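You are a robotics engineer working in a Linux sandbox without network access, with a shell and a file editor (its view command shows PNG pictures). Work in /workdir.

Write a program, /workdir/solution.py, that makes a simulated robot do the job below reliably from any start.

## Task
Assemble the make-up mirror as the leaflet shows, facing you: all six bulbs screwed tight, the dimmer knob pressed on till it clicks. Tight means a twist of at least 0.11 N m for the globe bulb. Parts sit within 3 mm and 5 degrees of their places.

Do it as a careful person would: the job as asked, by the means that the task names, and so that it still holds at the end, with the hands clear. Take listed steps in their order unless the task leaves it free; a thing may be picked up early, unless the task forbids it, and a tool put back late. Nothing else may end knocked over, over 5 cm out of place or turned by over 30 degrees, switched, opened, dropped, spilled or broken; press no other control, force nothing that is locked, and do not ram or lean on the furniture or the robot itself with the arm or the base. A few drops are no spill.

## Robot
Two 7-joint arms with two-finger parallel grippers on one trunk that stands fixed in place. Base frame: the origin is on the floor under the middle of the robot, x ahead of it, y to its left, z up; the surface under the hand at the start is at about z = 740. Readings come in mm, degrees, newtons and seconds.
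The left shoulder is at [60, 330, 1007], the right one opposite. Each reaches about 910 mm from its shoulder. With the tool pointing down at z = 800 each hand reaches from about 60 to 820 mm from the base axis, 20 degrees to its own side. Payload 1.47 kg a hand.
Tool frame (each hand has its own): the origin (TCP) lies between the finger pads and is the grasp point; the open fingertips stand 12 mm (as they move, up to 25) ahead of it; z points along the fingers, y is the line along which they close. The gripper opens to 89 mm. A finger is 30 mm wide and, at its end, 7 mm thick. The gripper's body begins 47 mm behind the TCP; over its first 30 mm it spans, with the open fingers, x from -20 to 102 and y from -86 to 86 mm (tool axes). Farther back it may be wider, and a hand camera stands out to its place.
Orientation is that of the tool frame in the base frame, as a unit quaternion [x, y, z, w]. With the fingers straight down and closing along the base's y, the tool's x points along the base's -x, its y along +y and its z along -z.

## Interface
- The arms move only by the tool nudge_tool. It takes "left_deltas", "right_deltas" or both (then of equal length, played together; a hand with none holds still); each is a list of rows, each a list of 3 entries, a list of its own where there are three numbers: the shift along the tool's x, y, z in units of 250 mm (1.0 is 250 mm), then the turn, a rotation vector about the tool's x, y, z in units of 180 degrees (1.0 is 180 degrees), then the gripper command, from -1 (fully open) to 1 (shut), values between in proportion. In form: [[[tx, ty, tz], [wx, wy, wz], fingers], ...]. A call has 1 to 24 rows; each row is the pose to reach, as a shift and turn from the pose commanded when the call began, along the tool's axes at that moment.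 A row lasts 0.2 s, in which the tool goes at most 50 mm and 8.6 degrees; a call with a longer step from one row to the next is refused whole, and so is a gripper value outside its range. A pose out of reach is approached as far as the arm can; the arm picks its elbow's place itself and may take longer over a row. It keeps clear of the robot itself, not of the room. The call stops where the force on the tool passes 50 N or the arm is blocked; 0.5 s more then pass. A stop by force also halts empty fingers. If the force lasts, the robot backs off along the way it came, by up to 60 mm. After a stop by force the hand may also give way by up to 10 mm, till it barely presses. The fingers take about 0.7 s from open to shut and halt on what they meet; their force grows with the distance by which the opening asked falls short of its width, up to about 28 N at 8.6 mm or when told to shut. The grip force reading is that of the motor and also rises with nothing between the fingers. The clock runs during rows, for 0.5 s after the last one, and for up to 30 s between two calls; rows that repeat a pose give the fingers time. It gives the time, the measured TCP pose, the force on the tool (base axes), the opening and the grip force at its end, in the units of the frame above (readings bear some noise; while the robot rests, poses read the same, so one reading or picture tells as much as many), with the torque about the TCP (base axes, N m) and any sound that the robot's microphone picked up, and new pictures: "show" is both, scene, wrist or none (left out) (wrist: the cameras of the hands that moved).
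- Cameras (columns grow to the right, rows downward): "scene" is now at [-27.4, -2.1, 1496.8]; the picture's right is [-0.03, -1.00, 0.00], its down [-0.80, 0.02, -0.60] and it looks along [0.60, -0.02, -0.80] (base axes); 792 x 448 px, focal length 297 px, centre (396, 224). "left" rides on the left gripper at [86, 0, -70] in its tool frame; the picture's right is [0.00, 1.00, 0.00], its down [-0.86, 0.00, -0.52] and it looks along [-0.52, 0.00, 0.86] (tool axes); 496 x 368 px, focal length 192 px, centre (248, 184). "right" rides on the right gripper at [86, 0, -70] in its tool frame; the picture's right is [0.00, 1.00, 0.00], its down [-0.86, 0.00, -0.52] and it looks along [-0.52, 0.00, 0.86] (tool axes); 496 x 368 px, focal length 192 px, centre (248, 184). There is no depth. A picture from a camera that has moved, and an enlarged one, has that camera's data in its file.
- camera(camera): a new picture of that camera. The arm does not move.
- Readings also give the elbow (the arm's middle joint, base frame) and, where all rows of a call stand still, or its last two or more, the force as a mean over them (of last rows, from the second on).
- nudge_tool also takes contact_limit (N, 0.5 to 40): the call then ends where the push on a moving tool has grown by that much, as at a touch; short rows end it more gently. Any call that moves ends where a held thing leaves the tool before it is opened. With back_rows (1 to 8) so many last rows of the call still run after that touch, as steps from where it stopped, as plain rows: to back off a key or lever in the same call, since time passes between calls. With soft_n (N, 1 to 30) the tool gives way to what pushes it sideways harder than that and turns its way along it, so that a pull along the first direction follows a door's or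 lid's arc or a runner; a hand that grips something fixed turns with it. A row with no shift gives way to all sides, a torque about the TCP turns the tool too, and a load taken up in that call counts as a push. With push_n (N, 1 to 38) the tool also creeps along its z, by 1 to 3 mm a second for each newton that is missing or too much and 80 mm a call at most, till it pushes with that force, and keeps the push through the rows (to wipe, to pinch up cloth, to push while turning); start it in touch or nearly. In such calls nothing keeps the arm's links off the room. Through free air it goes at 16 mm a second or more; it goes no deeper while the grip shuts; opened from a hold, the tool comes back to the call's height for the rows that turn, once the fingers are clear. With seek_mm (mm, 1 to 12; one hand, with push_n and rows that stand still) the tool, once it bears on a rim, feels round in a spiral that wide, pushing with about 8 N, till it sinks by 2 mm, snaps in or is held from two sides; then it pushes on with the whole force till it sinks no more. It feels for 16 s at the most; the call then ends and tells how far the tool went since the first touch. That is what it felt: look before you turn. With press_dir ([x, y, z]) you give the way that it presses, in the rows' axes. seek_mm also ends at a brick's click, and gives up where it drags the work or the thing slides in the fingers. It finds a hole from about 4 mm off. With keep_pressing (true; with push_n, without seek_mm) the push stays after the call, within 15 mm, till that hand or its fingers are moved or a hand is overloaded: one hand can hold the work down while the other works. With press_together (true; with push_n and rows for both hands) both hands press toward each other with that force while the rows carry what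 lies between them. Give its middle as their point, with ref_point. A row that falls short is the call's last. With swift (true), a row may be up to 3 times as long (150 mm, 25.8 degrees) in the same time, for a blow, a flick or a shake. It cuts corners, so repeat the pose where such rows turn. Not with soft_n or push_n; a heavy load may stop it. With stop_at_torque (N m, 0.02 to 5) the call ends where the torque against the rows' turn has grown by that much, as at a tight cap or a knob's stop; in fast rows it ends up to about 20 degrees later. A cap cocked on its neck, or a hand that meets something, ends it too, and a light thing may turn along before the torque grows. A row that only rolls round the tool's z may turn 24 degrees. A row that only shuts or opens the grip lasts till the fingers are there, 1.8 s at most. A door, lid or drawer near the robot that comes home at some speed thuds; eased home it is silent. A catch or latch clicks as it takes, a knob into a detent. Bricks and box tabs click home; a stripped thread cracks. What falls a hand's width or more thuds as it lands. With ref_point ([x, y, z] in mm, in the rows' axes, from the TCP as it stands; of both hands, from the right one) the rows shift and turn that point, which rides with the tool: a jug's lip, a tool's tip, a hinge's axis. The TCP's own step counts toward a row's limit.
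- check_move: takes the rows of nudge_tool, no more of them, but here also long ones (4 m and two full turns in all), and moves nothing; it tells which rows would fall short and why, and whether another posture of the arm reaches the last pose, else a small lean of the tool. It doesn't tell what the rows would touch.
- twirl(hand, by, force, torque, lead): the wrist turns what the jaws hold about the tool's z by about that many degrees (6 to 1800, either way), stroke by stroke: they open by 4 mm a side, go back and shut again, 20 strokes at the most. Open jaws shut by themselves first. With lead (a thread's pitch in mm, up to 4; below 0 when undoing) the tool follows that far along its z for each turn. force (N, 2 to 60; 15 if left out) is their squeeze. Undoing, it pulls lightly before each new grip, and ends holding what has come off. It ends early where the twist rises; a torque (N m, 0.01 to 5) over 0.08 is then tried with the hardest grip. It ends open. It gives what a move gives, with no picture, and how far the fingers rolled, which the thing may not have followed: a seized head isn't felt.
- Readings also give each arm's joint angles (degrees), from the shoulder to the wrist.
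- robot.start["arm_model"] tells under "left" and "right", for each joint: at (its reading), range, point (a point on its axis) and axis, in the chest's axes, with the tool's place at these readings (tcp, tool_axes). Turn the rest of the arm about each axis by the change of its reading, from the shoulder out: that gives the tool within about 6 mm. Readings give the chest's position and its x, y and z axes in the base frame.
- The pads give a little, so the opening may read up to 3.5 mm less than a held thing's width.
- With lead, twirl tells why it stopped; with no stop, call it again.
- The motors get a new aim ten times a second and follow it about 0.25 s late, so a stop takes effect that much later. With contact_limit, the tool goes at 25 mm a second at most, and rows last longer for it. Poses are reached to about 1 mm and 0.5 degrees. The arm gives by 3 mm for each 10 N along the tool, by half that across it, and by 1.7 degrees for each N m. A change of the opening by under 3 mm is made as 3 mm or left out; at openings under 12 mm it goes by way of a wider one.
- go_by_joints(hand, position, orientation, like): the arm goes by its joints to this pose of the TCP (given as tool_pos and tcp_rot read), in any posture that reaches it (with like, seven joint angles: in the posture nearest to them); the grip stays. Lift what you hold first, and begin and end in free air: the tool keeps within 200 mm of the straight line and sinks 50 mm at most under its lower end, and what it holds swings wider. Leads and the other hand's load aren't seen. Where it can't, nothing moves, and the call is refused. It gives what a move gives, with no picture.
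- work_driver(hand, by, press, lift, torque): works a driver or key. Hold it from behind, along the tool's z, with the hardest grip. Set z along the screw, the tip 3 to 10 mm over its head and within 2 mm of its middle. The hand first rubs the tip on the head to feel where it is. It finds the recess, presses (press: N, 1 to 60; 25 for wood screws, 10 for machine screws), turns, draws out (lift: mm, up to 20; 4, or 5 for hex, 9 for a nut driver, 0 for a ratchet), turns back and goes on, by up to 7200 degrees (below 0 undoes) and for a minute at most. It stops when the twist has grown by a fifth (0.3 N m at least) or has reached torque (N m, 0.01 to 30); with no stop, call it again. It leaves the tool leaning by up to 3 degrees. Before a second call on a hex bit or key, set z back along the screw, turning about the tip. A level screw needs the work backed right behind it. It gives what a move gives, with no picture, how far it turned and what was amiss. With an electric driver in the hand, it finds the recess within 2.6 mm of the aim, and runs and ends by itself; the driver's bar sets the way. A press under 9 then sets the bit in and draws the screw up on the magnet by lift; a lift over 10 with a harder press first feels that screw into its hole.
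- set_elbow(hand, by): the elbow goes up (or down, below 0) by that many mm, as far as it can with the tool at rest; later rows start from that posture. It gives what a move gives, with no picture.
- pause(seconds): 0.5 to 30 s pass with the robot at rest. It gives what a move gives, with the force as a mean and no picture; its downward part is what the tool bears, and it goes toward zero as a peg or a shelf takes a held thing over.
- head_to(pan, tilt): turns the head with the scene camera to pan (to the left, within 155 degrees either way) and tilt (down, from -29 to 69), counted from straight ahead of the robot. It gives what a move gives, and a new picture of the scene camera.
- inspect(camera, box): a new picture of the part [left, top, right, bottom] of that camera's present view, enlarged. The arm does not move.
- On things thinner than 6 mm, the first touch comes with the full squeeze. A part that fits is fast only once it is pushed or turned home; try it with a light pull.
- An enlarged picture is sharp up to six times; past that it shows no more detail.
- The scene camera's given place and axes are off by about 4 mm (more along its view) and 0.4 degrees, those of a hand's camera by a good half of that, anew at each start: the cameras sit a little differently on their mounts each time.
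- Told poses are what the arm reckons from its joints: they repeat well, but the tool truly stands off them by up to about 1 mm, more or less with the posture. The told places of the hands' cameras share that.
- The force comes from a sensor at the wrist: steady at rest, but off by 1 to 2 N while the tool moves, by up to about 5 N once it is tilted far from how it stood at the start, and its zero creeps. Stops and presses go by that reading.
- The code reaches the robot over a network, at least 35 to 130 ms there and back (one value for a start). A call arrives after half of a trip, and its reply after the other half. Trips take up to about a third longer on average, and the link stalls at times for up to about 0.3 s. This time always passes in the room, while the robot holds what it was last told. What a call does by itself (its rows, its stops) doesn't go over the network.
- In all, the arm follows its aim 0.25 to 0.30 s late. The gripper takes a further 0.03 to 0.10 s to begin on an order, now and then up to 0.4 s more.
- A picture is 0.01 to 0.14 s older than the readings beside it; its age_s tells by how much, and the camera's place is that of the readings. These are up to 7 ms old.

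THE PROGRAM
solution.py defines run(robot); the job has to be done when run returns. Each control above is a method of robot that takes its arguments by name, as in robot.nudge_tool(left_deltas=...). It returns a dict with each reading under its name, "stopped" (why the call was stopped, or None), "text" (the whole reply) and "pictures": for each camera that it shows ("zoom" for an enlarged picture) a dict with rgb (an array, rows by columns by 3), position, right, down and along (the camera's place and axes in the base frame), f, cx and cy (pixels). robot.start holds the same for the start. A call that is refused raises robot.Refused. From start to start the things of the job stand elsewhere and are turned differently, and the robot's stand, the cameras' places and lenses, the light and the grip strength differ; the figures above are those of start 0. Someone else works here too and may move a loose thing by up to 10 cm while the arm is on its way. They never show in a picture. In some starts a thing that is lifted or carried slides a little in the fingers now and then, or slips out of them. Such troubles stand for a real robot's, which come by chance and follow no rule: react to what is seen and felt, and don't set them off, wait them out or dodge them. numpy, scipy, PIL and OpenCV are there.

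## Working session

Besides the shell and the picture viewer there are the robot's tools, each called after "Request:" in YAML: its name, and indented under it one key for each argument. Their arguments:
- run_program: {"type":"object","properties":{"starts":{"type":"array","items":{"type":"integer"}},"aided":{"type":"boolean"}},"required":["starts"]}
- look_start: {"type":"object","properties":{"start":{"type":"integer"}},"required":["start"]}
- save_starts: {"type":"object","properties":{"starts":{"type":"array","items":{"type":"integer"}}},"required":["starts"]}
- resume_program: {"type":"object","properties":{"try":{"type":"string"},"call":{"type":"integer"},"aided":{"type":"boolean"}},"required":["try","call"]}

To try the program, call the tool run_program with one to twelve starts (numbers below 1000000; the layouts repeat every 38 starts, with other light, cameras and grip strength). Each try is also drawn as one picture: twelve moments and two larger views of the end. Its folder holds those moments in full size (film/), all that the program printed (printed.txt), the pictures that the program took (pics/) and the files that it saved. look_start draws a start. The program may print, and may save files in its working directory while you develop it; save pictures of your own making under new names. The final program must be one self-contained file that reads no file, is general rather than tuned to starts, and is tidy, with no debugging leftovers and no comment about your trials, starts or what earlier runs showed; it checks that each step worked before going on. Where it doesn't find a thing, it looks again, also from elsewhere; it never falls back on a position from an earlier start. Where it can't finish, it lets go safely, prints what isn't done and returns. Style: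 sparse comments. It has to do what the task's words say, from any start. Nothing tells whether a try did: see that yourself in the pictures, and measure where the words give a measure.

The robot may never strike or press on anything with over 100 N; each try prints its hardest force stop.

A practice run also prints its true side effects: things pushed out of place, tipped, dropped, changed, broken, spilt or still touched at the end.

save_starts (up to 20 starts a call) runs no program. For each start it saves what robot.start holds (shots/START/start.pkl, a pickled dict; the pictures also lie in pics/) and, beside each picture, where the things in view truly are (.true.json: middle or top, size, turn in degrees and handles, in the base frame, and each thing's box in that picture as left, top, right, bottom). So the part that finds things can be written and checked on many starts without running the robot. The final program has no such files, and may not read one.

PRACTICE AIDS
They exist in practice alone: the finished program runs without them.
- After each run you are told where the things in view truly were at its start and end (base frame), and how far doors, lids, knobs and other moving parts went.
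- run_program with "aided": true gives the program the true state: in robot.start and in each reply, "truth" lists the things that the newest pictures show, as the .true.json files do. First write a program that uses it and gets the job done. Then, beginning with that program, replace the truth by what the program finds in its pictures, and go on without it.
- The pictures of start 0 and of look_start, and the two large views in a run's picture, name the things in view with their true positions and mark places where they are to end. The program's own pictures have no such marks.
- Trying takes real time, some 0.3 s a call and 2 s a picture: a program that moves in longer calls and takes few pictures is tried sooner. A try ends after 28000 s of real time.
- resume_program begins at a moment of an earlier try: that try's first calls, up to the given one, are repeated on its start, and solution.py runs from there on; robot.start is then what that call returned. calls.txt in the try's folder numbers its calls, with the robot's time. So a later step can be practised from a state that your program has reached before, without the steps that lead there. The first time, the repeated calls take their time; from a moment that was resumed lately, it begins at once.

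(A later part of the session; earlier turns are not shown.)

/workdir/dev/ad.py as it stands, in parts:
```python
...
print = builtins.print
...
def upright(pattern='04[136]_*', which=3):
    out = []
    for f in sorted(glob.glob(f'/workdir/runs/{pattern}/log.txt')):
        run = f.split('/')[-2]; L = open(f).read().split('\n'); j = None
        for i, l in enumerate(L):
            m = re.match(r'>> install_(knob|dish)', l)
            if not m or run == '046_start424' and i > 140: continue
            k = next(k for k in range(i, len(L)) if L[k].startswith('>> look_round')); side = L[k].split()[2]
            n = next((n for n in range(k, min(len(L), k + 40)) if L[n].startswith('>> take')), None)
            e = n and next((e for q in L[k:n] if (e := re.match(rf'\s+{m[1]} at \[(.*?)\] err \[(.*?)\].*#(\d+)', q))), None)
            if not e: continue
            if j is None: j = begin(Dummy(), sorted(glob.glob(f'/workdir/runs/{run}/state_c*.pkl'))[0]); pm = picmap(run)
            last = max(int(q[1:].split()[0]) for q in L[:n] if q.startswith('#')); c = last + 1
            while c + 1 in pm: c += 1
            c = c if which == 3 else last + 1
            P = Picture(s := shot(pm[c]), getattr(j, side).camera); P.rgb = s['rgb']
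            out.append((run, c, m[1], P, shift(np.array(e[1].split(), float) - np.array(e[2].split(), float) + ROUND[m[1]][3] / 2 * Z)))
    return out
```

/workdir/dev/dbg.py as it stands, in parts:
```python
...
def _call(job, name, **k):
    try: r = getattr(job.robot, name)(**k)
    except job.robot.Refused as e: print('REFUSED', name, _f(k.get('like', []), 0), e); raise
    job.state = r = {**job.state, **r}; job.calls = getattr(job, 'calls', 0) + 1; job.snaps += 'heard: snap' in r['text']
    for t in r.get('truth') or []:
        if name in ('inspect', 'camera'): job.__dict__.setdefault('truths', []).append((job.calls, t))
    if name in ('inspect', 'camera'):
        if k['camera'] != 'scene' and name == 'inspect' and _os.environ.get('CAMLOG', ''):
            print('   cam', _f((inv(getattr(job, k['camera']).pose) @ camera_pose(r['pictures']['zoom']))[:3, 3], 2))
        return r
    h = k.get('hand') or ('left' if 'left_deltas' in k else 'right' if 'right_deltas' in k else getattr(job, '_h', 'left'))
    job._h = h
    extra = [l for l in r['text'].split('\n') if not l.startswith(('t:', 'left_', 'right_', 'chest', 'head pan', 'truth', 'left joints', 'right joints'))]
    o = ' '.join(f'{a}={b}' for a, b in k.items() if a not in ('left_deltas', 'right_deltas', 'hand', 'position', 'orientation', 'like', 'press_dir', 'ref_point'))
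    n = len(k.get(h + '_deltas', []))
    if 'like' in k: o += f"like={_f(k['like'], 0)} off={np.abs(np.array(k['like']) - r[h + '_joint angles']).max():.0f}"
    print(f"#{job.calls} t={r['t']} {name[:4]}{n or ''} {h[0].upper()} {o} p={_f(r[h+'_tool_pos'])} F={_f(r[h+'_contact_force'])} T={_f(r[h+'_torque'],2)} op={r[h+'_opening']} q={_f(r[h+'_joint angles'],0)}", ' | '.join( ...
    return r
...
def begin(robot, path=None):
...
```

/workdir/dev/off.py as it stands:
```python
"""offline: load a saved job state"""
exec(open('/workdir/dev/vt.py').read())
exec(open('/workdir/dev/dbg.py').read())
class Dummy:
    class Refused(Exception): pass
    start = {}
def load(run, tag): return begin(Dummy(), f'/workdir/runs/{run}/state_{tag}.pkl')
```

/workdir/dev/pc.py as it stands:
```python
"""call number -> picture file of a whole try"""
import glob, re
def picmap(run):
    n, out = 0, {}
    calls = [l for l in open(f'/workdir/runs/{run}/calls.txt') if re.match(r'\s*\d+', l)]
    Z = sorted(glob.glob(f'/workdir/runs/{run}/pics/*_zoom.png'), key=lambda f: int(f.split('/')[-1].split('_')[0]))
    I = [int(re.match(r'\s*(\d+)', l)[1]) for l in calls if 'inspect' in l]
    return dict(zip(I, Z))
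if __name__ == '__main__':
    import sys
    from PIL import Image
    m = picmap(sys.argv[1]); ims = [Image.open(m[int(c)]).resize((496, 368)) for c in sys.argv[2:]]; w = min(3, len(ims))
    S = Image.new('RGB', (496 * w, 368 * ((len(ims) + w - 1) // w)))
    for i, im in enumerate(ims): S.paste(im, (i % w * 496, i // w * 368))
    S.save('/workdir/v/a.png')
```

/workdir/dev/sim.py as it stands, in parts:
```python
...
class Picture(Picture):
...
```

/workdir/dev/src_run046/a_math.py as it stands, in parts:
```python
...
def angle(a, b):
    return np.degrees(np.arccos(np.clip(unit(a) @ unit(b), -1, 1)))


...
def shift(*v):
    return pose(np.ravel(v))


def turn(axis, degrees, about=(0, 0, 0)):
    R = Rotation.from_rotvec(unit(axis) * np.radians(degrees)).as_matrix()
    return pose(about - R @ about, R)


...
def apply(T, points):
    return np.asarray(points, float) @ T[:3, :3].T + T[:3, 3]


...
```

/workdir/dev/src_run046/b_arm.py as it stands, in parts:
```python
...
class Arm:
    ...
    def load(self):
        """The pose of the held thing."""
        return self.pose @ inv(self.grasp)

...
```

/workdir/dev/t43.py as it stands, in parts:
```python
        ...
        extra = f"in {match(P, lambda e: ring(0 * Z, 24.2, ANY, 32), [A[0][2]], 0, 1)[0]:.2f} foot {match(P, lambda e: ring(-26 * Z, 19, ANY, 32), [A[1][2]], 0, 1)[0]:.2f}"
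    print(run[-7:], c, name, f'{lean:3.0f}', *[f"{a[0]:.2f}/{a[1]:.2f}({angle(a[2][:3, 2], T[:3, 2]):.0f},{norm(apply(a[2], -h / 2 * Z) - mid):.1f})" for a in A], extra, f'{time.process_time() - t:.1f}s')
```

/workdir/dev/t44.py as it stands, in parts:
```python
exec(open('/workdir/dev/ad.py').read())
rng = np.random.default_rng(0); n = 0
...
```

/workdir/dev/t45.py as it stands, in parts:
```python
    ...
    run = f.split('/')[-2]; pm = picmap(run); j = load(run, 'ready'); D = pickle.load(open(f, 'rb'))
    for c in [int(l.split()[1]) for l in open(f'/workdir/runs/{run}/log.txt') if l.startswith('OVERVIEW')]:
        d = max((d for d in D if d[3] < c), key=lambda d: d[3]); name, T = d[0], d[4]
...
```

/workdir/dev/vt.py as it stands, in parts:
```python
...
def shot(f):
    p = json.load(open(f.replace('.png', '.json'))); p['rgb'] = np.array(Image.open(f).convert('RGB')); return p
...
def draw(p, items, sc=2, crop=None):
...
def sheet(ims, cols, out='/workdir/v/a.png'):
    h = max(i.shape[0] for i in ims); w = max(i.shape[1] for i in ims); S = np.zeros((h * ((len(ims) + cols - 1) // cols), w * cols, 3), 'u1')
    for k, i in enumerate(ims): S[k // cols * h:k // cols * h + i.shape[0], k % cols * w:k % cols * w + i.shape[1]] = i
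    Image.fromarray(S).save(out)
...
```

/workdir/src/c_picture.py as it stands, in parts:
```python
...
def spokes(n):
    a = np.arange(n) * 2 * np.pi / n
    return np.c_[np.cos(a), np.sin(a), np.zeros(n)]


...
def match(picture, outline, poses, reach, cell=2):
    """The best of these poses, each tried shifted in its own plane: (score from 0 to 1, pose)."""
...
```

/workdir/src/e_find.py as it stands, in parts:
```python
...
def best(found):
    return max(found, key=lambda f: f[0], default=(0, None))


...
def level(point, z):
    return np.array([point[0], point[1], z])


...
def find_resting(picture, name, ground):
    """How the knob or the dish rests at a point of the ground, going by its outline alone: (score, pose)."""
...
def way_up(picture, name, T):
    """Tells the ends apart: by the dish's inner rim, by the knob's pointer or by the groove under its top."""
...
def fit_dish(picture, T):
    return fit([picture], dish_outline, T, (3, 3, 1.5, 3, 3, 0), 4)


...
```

View /workdir/v/a.png

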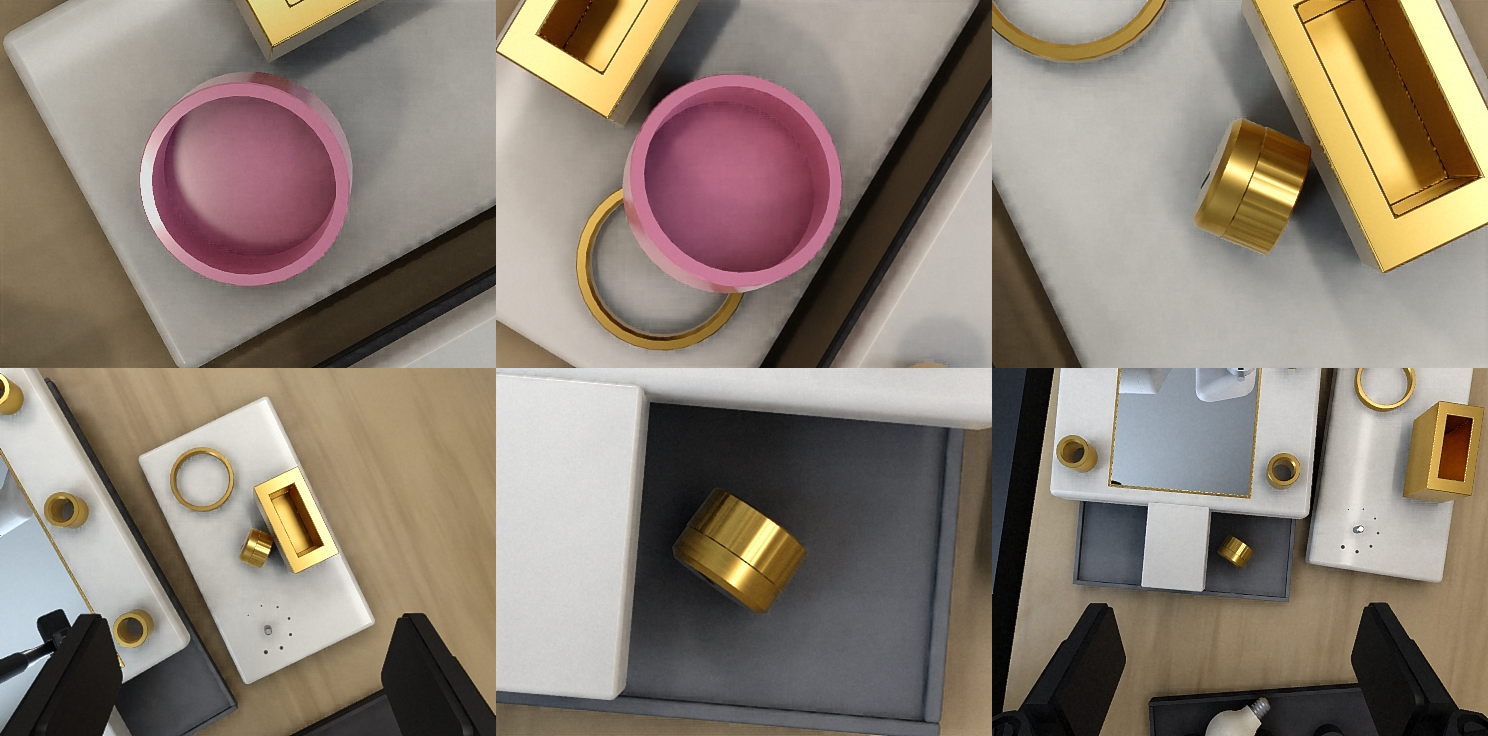

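```bash
cd /workdir && cat > dev/t48.py <<'EOF'
exec(open('/workdir/dev/ad.py').read())
def first(run): return begin(Dummy(), sorted(glob.glob(f'/workdir/runs/{run}/state_c*.pkl'))[0])
cases = []
for run, truth in (('050_start505', (710, -21, 778)), ('050_start501', (575, 47, 778))):
    j = first(run); pm = picmap(run); L = open(f'/workdir/runs/{run}/log.txt').read().split('\n')
    for i, l in enumerate(L):
        if l.startswith('!! see_round: the dish'):
            m = next(m for q in L[i::-1] if (m := re.match(r'\s+dish at \[(.*?)\].*#(\d+)', q))); side = next(q.split()[2] for q in L[i::-1] if q.startswith('>> see_round'))
            c = int(m[2]); c = c + 1 if c + 1 in pm else c
            while c + 1 in pm and json.load(open(pm[c + 1].replace('.png', '.json')))['position'][2] < 1200: c += 1
            P = Picture(s := shot(pm[c]), getattr(j, side).camera); P.rgb = s['rgb']; cases.append((run, c, P, np.array(m[1].split(), float), np.array(truth)))
ims = []
for run, c, P, spot, truth in cases[::2]:
    s, K = find_resting(P, 'dish', level(spot, 760)); U = way_up(P, 'dish', K)
    T = shift(level(K[:3, 3], 786)); a = fit_dish(P, T); t = time.process_time()
    b = best(fit_dish(P, match(P, dish_outline, [shift(0, 0, 5) @ T @ turn(spoke, 16, -13 * Z)], 8, 1)[1]) for spoke in spokes(8))
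    print(run, c, f'{s:.2f} {K[2,2]:.0f} {U[2,2]:.0f} flat {a[0]:.2f} perched {b[0]:.2f} tilt {angle(b[1][:3, 2], Z):.0f}', apply(b[1], -13 * Z) - truth, f'{time.process_time() - t:.1f}s')
    ims.append(draw(P, [(dish_outline, b[1])], 1))
sheet(ims[:6], 3)
for run, c, name, P, T in upright()[:24]:
    if name == 'dish':
        T = shift(T[:3, 3]); a = fit_dish(P, T); b = best(fit_dish(P, match(P, dish_outline, [shift(0, 0, 5) @ T @ turn(spoke, 16, -13 * Z)], 8, 1)[1]) for spoke in spokes(8))
        print(f'{a[0]:.2f} {b[0]:.2f} {angle(b[1][:3, 2], Z):.0f}', end=' | ')
EOF
python3 dev/t48.py
```

```text
050_start505 209 0.62 -1 1 flat 0.21 perched 0.92 tilt 17 [-0.67 -0.09  0.48] 0.3s
050_start505 404 0.61 -1 1 flat 0.23 perched 0.92 tilt 17 [-0.56 -0.64  0.56] 0.3s
050_start505 597 0.60 -1 1 flat 0.25 perched 0.92 tilt 17 [-0.52 -0.51  0.39] 0.3s
050_start505 789 0.61 -1 1 flat 0.15 perched 0.88 tilt 17 [-0.63 -0.45  0.45] 0.3s
050_start505 982 0.61 -1 1 flat 0.17 perched 0.92 tilt 17 [-0.68 -0.68  0.41] 0.3s
050_start505 1175 0.61 -1 1 flat 0.25 perched 0.88 tilt 17 [-0.94 -0.59  0.4 ] 0.3s
050_start505 1407 0.63 -1 1 flat 0.25 perched 0.92 tilt 17 [-0.1  -0.51  0.2 ] 0.2s
050_start501 263 0.62 1 1 flat 0.33 perched 0.92 tilt 17 [ 0.21  0.28 -0.08] 0.2s
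050_start501 461 0.65 1 1 flat 0.29 perched 0.92 tilt 17 [ 1.09 -0.77  0.58] 0.2s
050_start501 650 0.65 1 1 flat 0.35 perched 0.92 tilt 17 [ 1.09 -0.84  0.52] 0.2s
0.35 1.00 7 | 0.98 1.00 8 | 1.00 1.00 8 | 1.00 1.00 7 | 1.00 1.00 8 | 1.00 1.00 8 | 1.00 1.00 8 | 1.00 1.00 8 | 0.98 0.94 9 | 1.00 1.00 8 | 1.00 1.00 8 | 1.00 0.98 8 | 
```

```bash
cd /workdir && wc -l src/*.py && cat src/h_foot.py
```

```text
   107 src/a_math.py
   420 src/b_arm.py
   300 src/c_picture.py
   174 src/d_parts.py
   267 src/e_find.py
   396 src/f_bench.py
   172 src/g_job.py
   249 src/h_foot.py
   184 src/i_frame.py
   198 src/j_bulbs.py
   118 src/k_run.py
  2585 total

    # -- 1: the foot

    def foot_goal(self, ignored=()):
        """A clear place near the robot where the foot, with the frame in it, faces the robot."""
        rest = self.spot('rest')
        poses = np.array([flat(rest[0] + x, self.table[1] + y, TABLE, -90)
                          for x in range(150, 330, 5) for y in range(-90, 91, 10)])
        frame = as_balls([(SEATS['frame'] @ S, half, r) for S, half, r in SHAPES['frame'][:1]])
        body, bulbs = np.vstack([as_balls(SHAPES['foot']), frame]), set(self.lying()) - set(ignored)
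        gaps = self.room.hand_clearance(poses, body, ('foot', 'table', *self.fitted, *ignored))
        elbow_room = self.room.hand_clearance(poses, body, set(self.room.things) - bulbs)
        x, y = poses[:, 0, 3], poses[:, 1, 3]
        cost = (x / 8 + np.abs(y) / 60 + (y - self.table[1]) ** 2 / 2500
                + np.maximum(0, 13 - gaps) * 2 + np.maximum(0, 50 - elbow_room) / 8)
        return poses[np.argmin(cost)]

    def foot_path(self, A, B):
        """A cost and poses that carry the foot from A to B, as low as can be."""
        body, swing = as_balls(SHAPES['foot']), wrap(yaw_of(B) - yaw_of(A))
        middle = (A[:3, 3] + B[:3, 3]) / 2
        turning = sorted((middle + (x, y, 0) for x in range(-30, 91, 20) for y in range(-90, 91, 30)),
                         key=lambda p: norm(p - A[:3, 3]) + norm(p - B[:3, 3]))
        for height in (9, 24, 80):
            up = shift(0, 0, height)
            for point in [None] + turning:
                turns = [] if point is None else [flat(*point, yaw_of(A) + swing * s) for s in (0, .5, 1)]
                path = [up @ T for T in (A, *turns, B)]
                gaps = self.room.hand_clearance(path[:1] + between(path, 15, 6), body, ('foot', 'table', *self.fitted))
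                ramp = np.arange(len(gaps)) * 1.5 - .5
                if (gaps > np.minimum(7, np.minimum(gaps[0] + ramp, gaps[-1] + ramp[::-1]))).all():
                    return height / 4 + len(gaps) / 10, path + [B]
        return np.inf, [B]

    def foot_paths(self, A, goal):
        """(cost, path) for carrying the foot to its goal or a part of the way."""
        body, swing = as_balls(SHAPES['foot']), wrap(yaw_of(goal) - yaw_of(A))
        ends = [(0, goal)]
        for share in (.7, .5, .3, 0):
            stops = np.array([shift(x, y, 0) @ goal @ turn(Z, (share - 1) * swing)
                              for x in range(0, 91, 10) for y in range(-60, 61, 20)])
            stops = stops[self.room.hand_clearance(stops, body, ('foot', 'table', *self.fitted)) > 10]
            nearest = stops[np.argsort(norm(stops[:, :3, 3] - goal[:3, 3]))[:1]]
            ends += [(15 + abs(swing) * (1 - share) / 8, B) for B in nearest
                     if abs(swing) * share > 15 or norm(B[:3, 3] - A[:3, 3]) > 30]
        return [(base + cost, path) for base, B in ends for cost, path in [self.foot_path(A, B)]]

    def take_foot(self, goal):
        """Grips the foot's block, across it or by its ends; gives the arm and the way to carry it."""
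        A, tries = self.places['foot'], []
        paths = self.foot_paths(A, goal)
        for size, across, base in ((33.5, 0, 0), (65.5, 90, 6)):
            back = shift(0, 0, 12 - tip_depth(size))
            grasps = [(base + tilt / 15, leaning(SLOT - (15 - tilt / 9) * Z, tilt, across + toward, roll) @ back)
                      for tilt in (0, 12, 24, 36, 46) for toward in (0, 180)[:2 if tilt else 1] for roll in (0, 180)]
            tries += [(arm, size, [(c + cost + arm.strain(np.array(path) @ G).max(), G, path)
                                   for c, G in grasps for cost, path in paths]) for arm in self.arms]
        for arm, size, moves in sorted(tries, key=lambda t: min(cost + t[0].strain(A @ G) for cost, G, _ in t[2])):
            arm.other.park()
            try:
                return arm, moves[self.take(arm, 'foot', moves, size, fit_foot, 105)][2]
            except Cramped:
                continue
        raise Cramped('the foot is out of reach')

    def look_at_foot(self, arm, local=(0, 0, 20)):
        point = apply(self.places['foot'], local)
        self.hover(arm, point, 230)
        picture = arm.camera.look(point, 140)
        T = match(picture, foot_outline, [self.places['foot'] @ turn(Z, a) for a in range(-6, 7, 2)], 12)[1]
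        share, T = fit_foot(picture, T)
        if share < .5:
            raise Trouble('the foot is not where it was')
        self.note('foot', T)
        return T

    def turn_foot(self):
        self.stand = self.foot_goal(self.lying())
        self.stand_bulbs(lambda: self.in_the_way('foot'))
        goal = self.stand = self.foot_goal()
        for _ in range(5):
            A = self.places['foot']
            if abs(wrap(yaw_of(A) + 90)) < 2 and norm(A[:3, 3] - goal[:3, 3]) < 12:
                self.fitted.add('foot')
                return
            arm, path = self.take_foot(goal)
            arm.move(shift(0, 0, path[0][2, 3] - TABLE) @ arm.pose, step=6, settle=1)
            arm.move(*[T @ arm.grasp for T in path[1:-1]], step=15, swing=6, settle=1)
            arm.move(shift(0, 0, 8) @ path[-1] @ arm.grasp, step=20)
            arm.move(path[-1] @ arm.grasp, step=2, settle=1)
            self.release(arm, arm.opening + 14)
            self.note('foot', path[-1])
            self.look_at_foot(arm)
        raise Trouble('the foot does not face the robot')

    # -- 2 and 3: the knob and the dish

    def see_round(self, arm, name, refit):
        """Looks closely where and how the knob or the dish rests; tells whether it is upright."""
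        self.look_round(arm, self.spot(name))
        spot = self.spot(name)
        picture = arm.camera.look(spot, 2 * ROUND[name][2])
        T = way_up(picture, name, find_resting(picture, name, level(spot, self.floor(spot)))[1])
        upright = T[2, 2] > .7
        share, T = refit(picture, shift(T[:3, 3])) if upright else fit_tumbled(picture, name, T)
        if share < .45:
            self.empty.append(spot)
            raise Trouble(f'the {name} is not where it was')
        self.note(name, T)
        return upright

    def make_room(self, arm, name):
        T = self.places[name]
        self.stand_bulbs(lambda: self.in_the_way(name))
        arm.other.park()
        self.note(name, T)

    def tipping_grasps(self, name):
        """(cost, grasp, pose over the ground) for each way to turn the tumbled knob or dish toward upright."""
        (radius, height), T = ROUND[name][2:], self.places[name]
        size, middle, on_head, ways = 2 * radius, apply(T, -9 * Z), bool(T[2, 2] < -.7), []
        offsets = [shift(x, 0, z - tip_depth(size)) for z in (8, 5, 3, 1, -1) for x in (0, -3, 3, -6, 6)]
        for toward in range(0, 360, 30) if on_head else [yaw_of(T @ turn(Y, 90))]:
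            for tilt, roll, swing in TIPPING[2 * on_head:]:
                E = turn(heading(toward + 90), swing, middle) @ T
                low = apply(E, -height / 2 * Z)[2] - abs(E[2, 2]) * height / 2 - radius * norm(E[:2, 2])
                E = shift(-middle[0], -middle[1], TABLE + 2 - low) @ E
                grasps = inv(T) @ leaning(middle, tilt, toward, roll) @ offsets
                gaps = self.room.hand_clearance(E @ grasps, hand_balls(size + 11), set(self.room.things) - {'table'})
                clear = np.flatnonzero(np.minimum(gaps, self.grip_room(T @ grasps, size, name)) > .7)
                ways += [(i / 3 - swing / 20, grasps[i], E) for i in clear[:1]]
        return ways

    def tip_round(self, arm, name):
        """Turns the tumbled knob or dish by about a quarter and lets it topple on a free spot."""
        self.make_room(arm, name)
        size, spot, ways = 2 * ROUND[name][2], self.free_spot(arm, name)[1], self.tipping_grasps(name)
        if not ways:
            raise Cramped(f'the {name} is hemmed in')

        def refit(picture, T):
            return fit_tumbled(picture, name, T)

        E = ways[self.take(arm, name, [(cost, G, None) for cost, G, _ in ways], size, refit)][2]
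        self.lift(arm)
        self.check_hold(arm, size, refit)
        ends = np.array([flat(*spot[:2], 0, yaw) @ E @ arm.grasp for yaw in range(0, 360, 30)])
        gaps = self.roomy(ends, size + 11, (name, 'table'))
        costs = arm.strain(ends) + np.where(gaps > 2, np.maximum(0, 10 - gaps), np.inf)
        P = ends[arm.reach([(c, [shift(0, 0, 60) @ P, P, P @ shift(0, 0, -65)]) for c, P in zip(costs, ends)])]
        arm.move(shift(0, 0, 8) @ P, step=20)
        arm.move(shift(0, 0, -2) @ P, step=2, settle=1, contact_limit=2.5)
        self.release(arm, size + 11)

    def fetch_round(self, name, size, refit, depths, rolls):
        """Brings the knob or the dish over its seat on the foot; gives the arm that holds it."""
        arm, seat, tips = self.arm_for(name), SEATS[name], 0
        if self.in_a_row in (2, 4) and abs(self.spot(name)[1] - self.table[1]) < 200:
            arm = arm.other
        arm.other.park()
        while not self.see_round(arm, name, refit):
            if tips == 3:
                raise Trouble(f'the {name} does not come upright')
            self.tip_round(arm, name)
            tips += 1
        seats, tip = np.array([self.places['foot'] @ seat @ turn(Z, roll) for roll in rolls]), tip_depth(size)
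        grasps = [(tilt / 6 - depth / 3, leaning(-depth * Z, tilt, toward, roll) @ shift(0, 0, -tip - tilt / 4))
                  for depth in depths for tilt in (0, 14, 28) for toward in np.arange(11.25, 360, 22.5)
                  for roll in ((0, 180) if tilt else (0,))]

        def costs(G):
            gaps = self.roomy(seats @ G, size + 11, skip=(name,))
            return arm.strain(seats @ G) + np.where(gaps > .5, np.maximum(0, 5 - gaps), np.inf)

        grasps = [(c + costs(G).min(), G, None) for c, G in grasps]
        try:
            self.take(arm, name, grasps, size, refit, spare=2 + 2 * self.in_a_row)
        except Cramped:
            self.make_room(arm, name)
            self.take(arm, name, grasps, size, refit)
        self.lift(arm)
        self.check_hold(arm, size, refit)
        ways = [(c, [shift(0, 0, up) @ S @ arm.grasp for up in (75, 0)]) for c, S in zip(costs(arm.grasp), seats)]
        seat = seat @ turn(Z, rolls[arm.reach(ways)])
        picture = arm.camera.look(apply(self.places['foot'] @ seat, -15 * Z), 75)
        share, T = fit_foot(picture, self.places['foot'])
        if share < .3:
            raise Trouble('the foot is not where it was')
        self.note('foot', T)
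        arm.move(shift(0, 0, 28) @ T @ seat @ arm.grasp, step=20, settle=1)
        self.check_hold(arm, size, refit)
        return arm, T @ seat

    def install_knob(self):
        arm, seat = self.fetch_round('knob', 26, fit_knob, (14.5, 12), (0,))
        for _ in range(3):
            arm.move(shift(0, 0, 17) @ seat @ arm.grasp, step=6, settle=1)
            self.check_hold(arm, 26, fit_knob)
            if norm(rotvec(inv(seat) @ arm.load)) < 2.5:
                break
        if not arm.insert(seat, -Z, 10, step=1.5):
            raise Trouble('the knob does not find its shaft')
        arm.held = None
        self.fitted.add('knob')
        self.note('knob', seat)
        # Pressed straight down, the outstretched arm would drag the knob outward.
        inward = unit((arm.chain.points[1] - seat[:3, 3]) * (1, 1, 0))
        for push in (12, 17, 21):
            if not self.snaps:
                arm.press(unit(.2 * inward - Z), push, 8)
        share, T = fit_knob(arm.camera.look(seat[:3, 3], 41), seat)
        askew = wrap(yaw_of(T) - yaw_of(seat))
        if share > .6 and 2 < abs(askew) < 15:
            arm.move(turn(Z, -askew, seat[:3, 3]) @ arm.pose, swing=2, settle=1)
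        arm.grip(37)
        arm.move(arm.pose @ shift(0, 0, -65), step=25)

    def press_knob(self):
        """Presses a knob that has not clicked yet with the shut fingers."""
        arm = self.arm_for('knob')
        arm.other.park()
        seat = self.look_at_foot(arm, SHAFT) @ SEATS['knob']
        share, T = fit_knob(arm.camera.look(seat[:3, 3], 35), shift(0, 0, 5) @ seat)
        if share < .5 or norm((T - seat)[:2, 3]) > 4:
            self.fitted.remove('knob')
            raise Trouble('the knob is not on its shaft')
        top = apply(seat, 8 * Z)
        pokes = np.array([leaning(top, tilt, 0, roll) @ shift(0, 0, -tip_depth(0))
                          for tilt in (0, 12) for roll in range(0, 360, 30)])
        gaps = self.roomy(shift(0, 0, -8) @ pokes, 0, skip=('knob', 'foot'))
        ways = [(arm.strain(P) if gap > 3 else np.inf, [shift(0, 0, 60) @ P, P]) for P, gap in zip(pokes, gaps)]
        P = pokes[arm.reach(ways, width=0)]
        arm.move(shift(0, 0, 5) @ P, step=20, settle=1)
        arm.press(-Z, 36, 15)
        self.snaps += P[2, 3] - arm.pose[2, 3] > 7
        arm.move(shift(0, 0, 60) @ arm.pose, step=20)
        if not self.snaps:
            raise Trouble('the knob does not click')

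    def install_dish(self):
        arm, seat = self.fetch_round('dish', 56, fit_dish, (16, 12), range(0, 360, 20))
        arm.move(shift(0, 0, 9) @ seat @ arm.grasp, step=10, settle=1)
        if not arm.insert(shift(0, 0, -4) @ seat, -Z, 6.8, step=1.5):
            raise Trouble('the dish does not go into its ring')
        self.release(arm, 67)
        share, T = fit_dish(arm.camera.look(seat[:3, 3], 45), seat)
        if share < .45 or norm(T[:3, 3] - seat[:3, 3]) > 3 or angle(T[:3, 2], Z) > 4:
            raise Trouble('the dish does not sit in its ring')
        self.fitted.add('dish')
```

```bash
cd /workdir && cat src/g_job.py src/k_run.py
```

```text
# ---------------------------------------------------------------- the job

# How far ahead of the TCP a globe's centre is held: from the side, and end on.
SIDE_DEPTHS, END_DEPTH = (14, 17, 19.5), 8
# How steeply the hand comes at the lying frame's edge.
PITCH = 35
# The hand's tilt and roll as it takes a tumbled part, and how far it can then swing that before it meets the table.
TIPPING = (0, 0, 60), (20, 180, 58), (12, 0, 72), (35, 180, 73), (25, 0, 85), (48, 180, 86), (38, 0, 98), (60, 180, 98)
# How far a globe's centre stands out from the socket's mouth.
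LOOSE, TIGHT = 37.8, 29.5
# The thread's lead in mm a degree, the degrees for which it surely runs free, and the twist to reach in N m.
LEAD, FREE_TURNS, TWIST = 2.25 / 360, 760, .19


def top_grasp(depth, side, over=0, lean=0):
    """A grasp of the frame's top edge."""
    return turn(X, lean, np.array([0, 120, -9.])) @ pointing((0, 144 - depth, over), -Y, side * X)


def lit(k):
    """The name of the bulb in a socket."""
    return f'bulb in socket {k}'


def facing(T, out, roll):
    """A pose on a thing's z axis that points back at it."""
    return T @ pointing(out * Z, -Z, Y) @ turn(Z, roll)


class Job(Bench):

    def __init__(self, robot):
        super().__init__(robot)
        self.righted, self.raised, self.stand = False, None, None
        self.turned, self.tight, self.laid = {}, set(), set()

    def prepare(self):
        self.find_walls()
        self.survey()
        for arm in self.arms:
            if 'frame' not in self.places:
                self.search('frame')
            self.calibrate(arm)
            arm.park()
        F = self.places['frame']
        picture = self.scene.look(apply(F, SOCKETS), 35)
        fit([picture], frame_outline, F, (.3, .3, .3, .05, .05, .1), 12, mount=(4, 4, 8, .4, .4, .4))
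        self.forget('leaflet', 'rest')
        self.calibrated = True
        self.survey()
        self.sweep('bulb')

    # -- bulbs into the holders

    def lying(self):
        return [name for name in self.loose('bulb') if not self.holder_under(self.spot(name))]

    def stand_bulbs(self, chosen):
        """Stands the chosen bulbs in the holders, where the hand can take them end on."""
        waiting, arm = set(), None
        for _ in range(16):
            names = [name for name in chosen() if name not in waiting]
            if not names:
                return
            name = min(names, key=lambda n: (self.arm_for(n) is not arm, n not in self.seen, self.spot(n)[0]))
            arm = self.arm_for(name)
            arm.other.park()
            point = self.spot(name)
            try:
                for away in (None, 90 * arm.sign, 180):
                    if name in self.places and name not in self.seen:
                        self.look_round(arm, point, away)
                if name in chosen():
                    self.stand_bulb(arm, name)
                    waiting = set()
            except Moved:
                continue
            except Cramped:
                if arm.held:
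                    raise
                waiting.add(name)

    def crowding(self, point, *parts):
        """Whether a bulb here would hinder the taking of a part that is still loose."""
        for name in set(parts or SEATS) & set(self.places) - self.fitted:
            if name in ROUND and norm((self.spot(name) - point)[:2]) < ROUND[name][2] + 48:
                return True
            if name == 'frame':
                globe = Room({'globe': [(shift(point), (0, 0, 0), GLOBE)]})
                lanes = [between(way[:3], 15, 8) for way in self.frame_ways()]
                if all(globe.hand_clearance(lane, hand_balls(48)).min() < 5 for lane in lanes):
                    return True
        return False

    def in_the_way(self, *parts):
        """The bulbs that hinder the taking of these parts, or that lie by the place of the foot."""
        return [name for name in self.loose('bulb') if self.crowding(self.spot(name), *parts) or
                (not parts or 'foot' in parts) and name in self.lying() and
                any(within(T, (150, 105), self.spot(name)) for T in (self.places.get('foot', self.stand), self.stand))]

    def free_spot(self, arm, name):
        """A roomy spot of the table for a thing, on an arm's side: (gap round it, point)."""
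        spots = np.array([self.table + (x, arm.sign * y, 0) for x in range(90, 400, 30) for y in range(210, 500, 30)])
        gaps = self.room.clearance(spots[:, None] + 10 * Z, 0, (name, 'table'))
        gaps *= [not self.crowding(spot + GLOBE * Z) for spot in spots]
        i = np.argmax(np.minimum(gaps, 90) - .05 * norm(spots - (450, 330 * arm.sign, TABLE)))
        return gaps[i], spots[i]

    def bulb_places(self, arm, name, hinders):
        """(cost, pose) of a bulb stood in a free holder or, once, laid on a free spot."""
        places = []
        for holder in self.loose('holder'):
            T = bulb_at(self.spot(holder) + (BULB_TIP - 13) * Z, -Z)
            across = self.arm_for(holder) is not arm
            skip = name, holder, 'table', *self.loose('board')
            gap = self.room.hand_clearance([T, shift(-20 * Z) @ T], as_balls(SHAPES['bulb']), skip)
            if gap.min() > 0 and not self.crowding(T[:3, 3]) and (self.in_a_row > 1 or not across):
                places += [(30 * across, T @ turn(Z, roll)) for roll in range(0, 360, 30)]
        gap, spot = self.free_spot(arm, name)
        if gap > 55 and name not in self.laid and (places or hinders):
            places += [(25, leaning(spot + (GLOBE + .5) * Z, 69, toward, roll))
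                       for toward in (-45, 0, 45) for roll in range(0, 360, 30)]
        return places

    def place_costs(self, arm, name, places, grasps):
        poses = np.array([T for _, T in places])[None] @ np.array(grasps)[:, None]
        cost = np.array([c for c, _ in places]) + arm.strain(poses)
        ok = np.isfinite(cost) & (poses[..., 2, 2] < -.2) & (np.abs(poses[..., 2, 1]) < .55)
        gaps = np.full(cost.shape, -1.)
        gaps[ok] = self.roomy(poses[ok], 51, (name,))
        return cost + np.where(gaps > 1.5, np.maximum(0, 5 - gaps), np.inf)

    def stand_bulb(self, arm, name):
        B, places = self.places[name], self.bulb_places(arm, name, name in self.in_the_way())
        base = yaw_of(pointing(B[:3, 3], Z, B[:3, 2] + 1e-6 * X))
        rolls = *range(-45, 46, 15), *range(135, 226, 15)
        aims = [leaning(B[:3, 3], tilt, base + toward, roll - toward) for tilt in (0, 15, 30, 42, 54)
                for toward in ((0, 30, -30, 60, -60, 90, -90, 180) if tilt else (0,)) for roll in rolls]
        poses = np.array([aims @ shift(0, 0, -depth) for depth in SIDE_DEPTHS])
        clear = self.grip_room(poses.reshape(-1, 4, 4), 2 * GLOBE, name).reshape(len(poses), -1) > .5
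        grasps = inv(B) @ poses[clear & (clear.cumsum(0) == 1) & np.isfinite(arm.strain(poses))]
        grasps = grasps[np.abs(grasps[:, 2, 1]) < .72]
        if not len(grasps) or not places:
            raise Cramped('a bulb is hemmed in')
        axis = grasps[:, 2, :3]
        costs = self.place_costs(arm, name, places, grasps).min(1) + norm(grasps[:, :3, 3])
        costs += np.interp(np.abs(axis[:, 1]), (0, .52, .72), (0, 4, 25)) + 5 * (axis[:, 0] < 0) - 3 * axis[:, 2]
        self.take(arm, name, [(c, G, None) for c, G in zip(costs, grasps)], 2 * GLOBE, fit_bulb)
        self.lift(arm)
        self.check_hold(arm, 2 * GLOBE, fit_carried)
        costs = self.place_costs(arm, name, places, [arm.grasp])[0]
        ends = [T @ arm.grasp for _, T in places]
        ways = [(c, [shift(0, 0, 60) @ P, P, P @ shift(0, 0, -65)]) for c, P in zip(costs, ends)]
        T = places[arm.reach(ways)][1]
        holder = self.holder_under(T[:3, 3])
        self.check_hold(arm, 2 * GLOBE, fit_carried)
        arm.move(shift(0, 0, 17) @ T @ arm.grasp, step=20, settle=1)
        if not holder:
            arm.move(T @ arm.grasp, step=2, settle=1, contact_limit=2.5)
        elif not arm.insert(T, -Z, 7):
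            raise Trouble('a bulb does not go into its holder')
        self.release(arm, 51)
        self.note(name, T)
        if not holder:
            self.seen.discard(name)
            self.laid.add(name)
            return
        share, B = fit_limb(arm.camera.look(T[:3, 3], 48), T)
        if share < .45 or not self.holder_under(B[:3, 3]):
            raise Trouble('a bulb does not stay in its holder')

    # -- setbacks

    def sweep(self, kind):
        """Looks over the table with the hands' cameras while something of this kind is missing."""
        for x, y in ((330, 200), (130, 330), (480, 160), (380, 430), (130, 100)):
            for arm in self.arms:
                if not self.missing(kind):
                    return
                point = self.table + (x, y * arm.sign, 0)
                arm.other.park()
                try:
                    picture = self.look_round(arm, point, reach=190)
                except Cramped:
                    continue
                if kind in ROUND:
                    self.note_round(kind, picture, point, 190)
                elif kind != 'bulb':
                    (self.note_foot if kind == 'foot' else self.note_frame)(picture, point, 190)

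    def search(self, kind):
        """Looks for a missing thing with the scene camera, then with the hands' cameras."""
        self.survey()
        self.sweep(kind)
        if not self.loose(kind):
            self.empty = []
            raise Trouble(f'no {kind} is to be seen')

    def set_down(self, arm):
        """Puts the held thing back where it was taken, or failing that straight down."""
        T = arm.source
        try:
            if arm.held != 'foot':
                if arm.load[2, 3] < TABLE + 85:
                    arm.move(shift(0, 0, 30) @ arm.pose, step=5, contact_limit=8)
                arm.travel(*[shift(0, 0, up) @ T @ arm.grasp for up in (60, 0)])
                arm.move(shift(0, 0, 17) @ T @ arm.grasp, step=20)
                if self.holder_under(T[:3, 3]):
                    arm.insert(T, -Z, 7)
        except Slipped:
            return
        except Trouble as trouble:
            print(f'Setback: {trouble}.')
        arm.move(shift(0, 0, TABLE - arm.pose[2, 3]) @ arm.pose, step=5, contact_limit=2.5)

    def clear_hand(self, arm):
        """Lets go of what the hand holds, unless it is the frame, and draws it back from what is near."""
        if arm.held and arm.grip(0) > 10:
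            if arm is self.bearer:
                arm.move(shift(0, 0, 40) @ arm.pose, step=10, contact_limit=15)
                return
            self.set_down(arm)
        arm.held = None
        if arm.width < arm.opening - 3:
            arm.grip(min(89, arm.opening + 10))
        if self.room.hand_clearance(arm.pose, arm.balls()) < 30:
            arm.move(arm.pose @ shift(0, 0, -65), step=15, contact_limit=15)

    def next_step(self):
        if not self.calibrated:
            return self.prepare
        if 'knob' in self.fitted and 'foot' in self.fitted and not self.snaps:
            return self.press_knob
        for name, step in zip(PARTS, (self.turn_foot, self.install_knob, self.install_dish, self.install_frame)):
            if name not in self.fitted:
                if self.bearer:
                    return step if name == 'frame' else self.lay_frame
                return step if name in self.places else lambda: self.search(name)
        if len(self.tight) < 6:
            return self.install_bulb
        return None if self.righted else self.right_frame

    def work(self):
        """Takes the steps in their order; after a setback it clears the hands, looks again and goes on."""
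        unsure = False
        while self.in_a_row < 6 and self.setbacks < 25:
            try:
                if unsure:
                    for arm in self.arms:
                        self.clear_hand(arm)
                    if self.calibrated:
                        self.survey()
                    unsure = False
                step = self.next_step()
                if step is None:
                    self.survey()
                    if self.next_step() is None:
                        return
                else:
                    step()
                    self.in_a_row, self.left.vain, self.right.vain = 0, [], []
            except Exception as trouble:
                print(f'Setback: {trouble}.')
                self.in_a_row, self.setbacks, unsure = self.in_a_row + 1, self.setbacks + 1, True
                for arm in self.arms:
                    arm.vain.append(arm.pose)

    def finish(self):
        for arm in self.arms:
            for act in (self.lay_frame if self.bearer else lambda: None, lambda: self.clear_hand(arm), arm.park):
                try:
                    act()
                except Exception as trouble:
                    print(f'Setback: {trouble}.')
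        undone = [f'the {name} is not in place' for name in PARTS if name not in self.fitted]
        if 'knob' in self.fitted and not self.snaps:
            undone.append('the knob has not clicked')
        if len(self.tight) < 6:
            undone.append(f'{6 - len(self.tight)} of the bulbs are not tight')
        elif not self.righted:
            undone.append('the frame may lean in its slot')
        print(f'Not done: {"; ".join(undone)}.' if undone else 'The mirror is assembled and all six bulbs are tight.')


def run(robot):
    job = Job(robot)
    job.work()
    job.finish()
```

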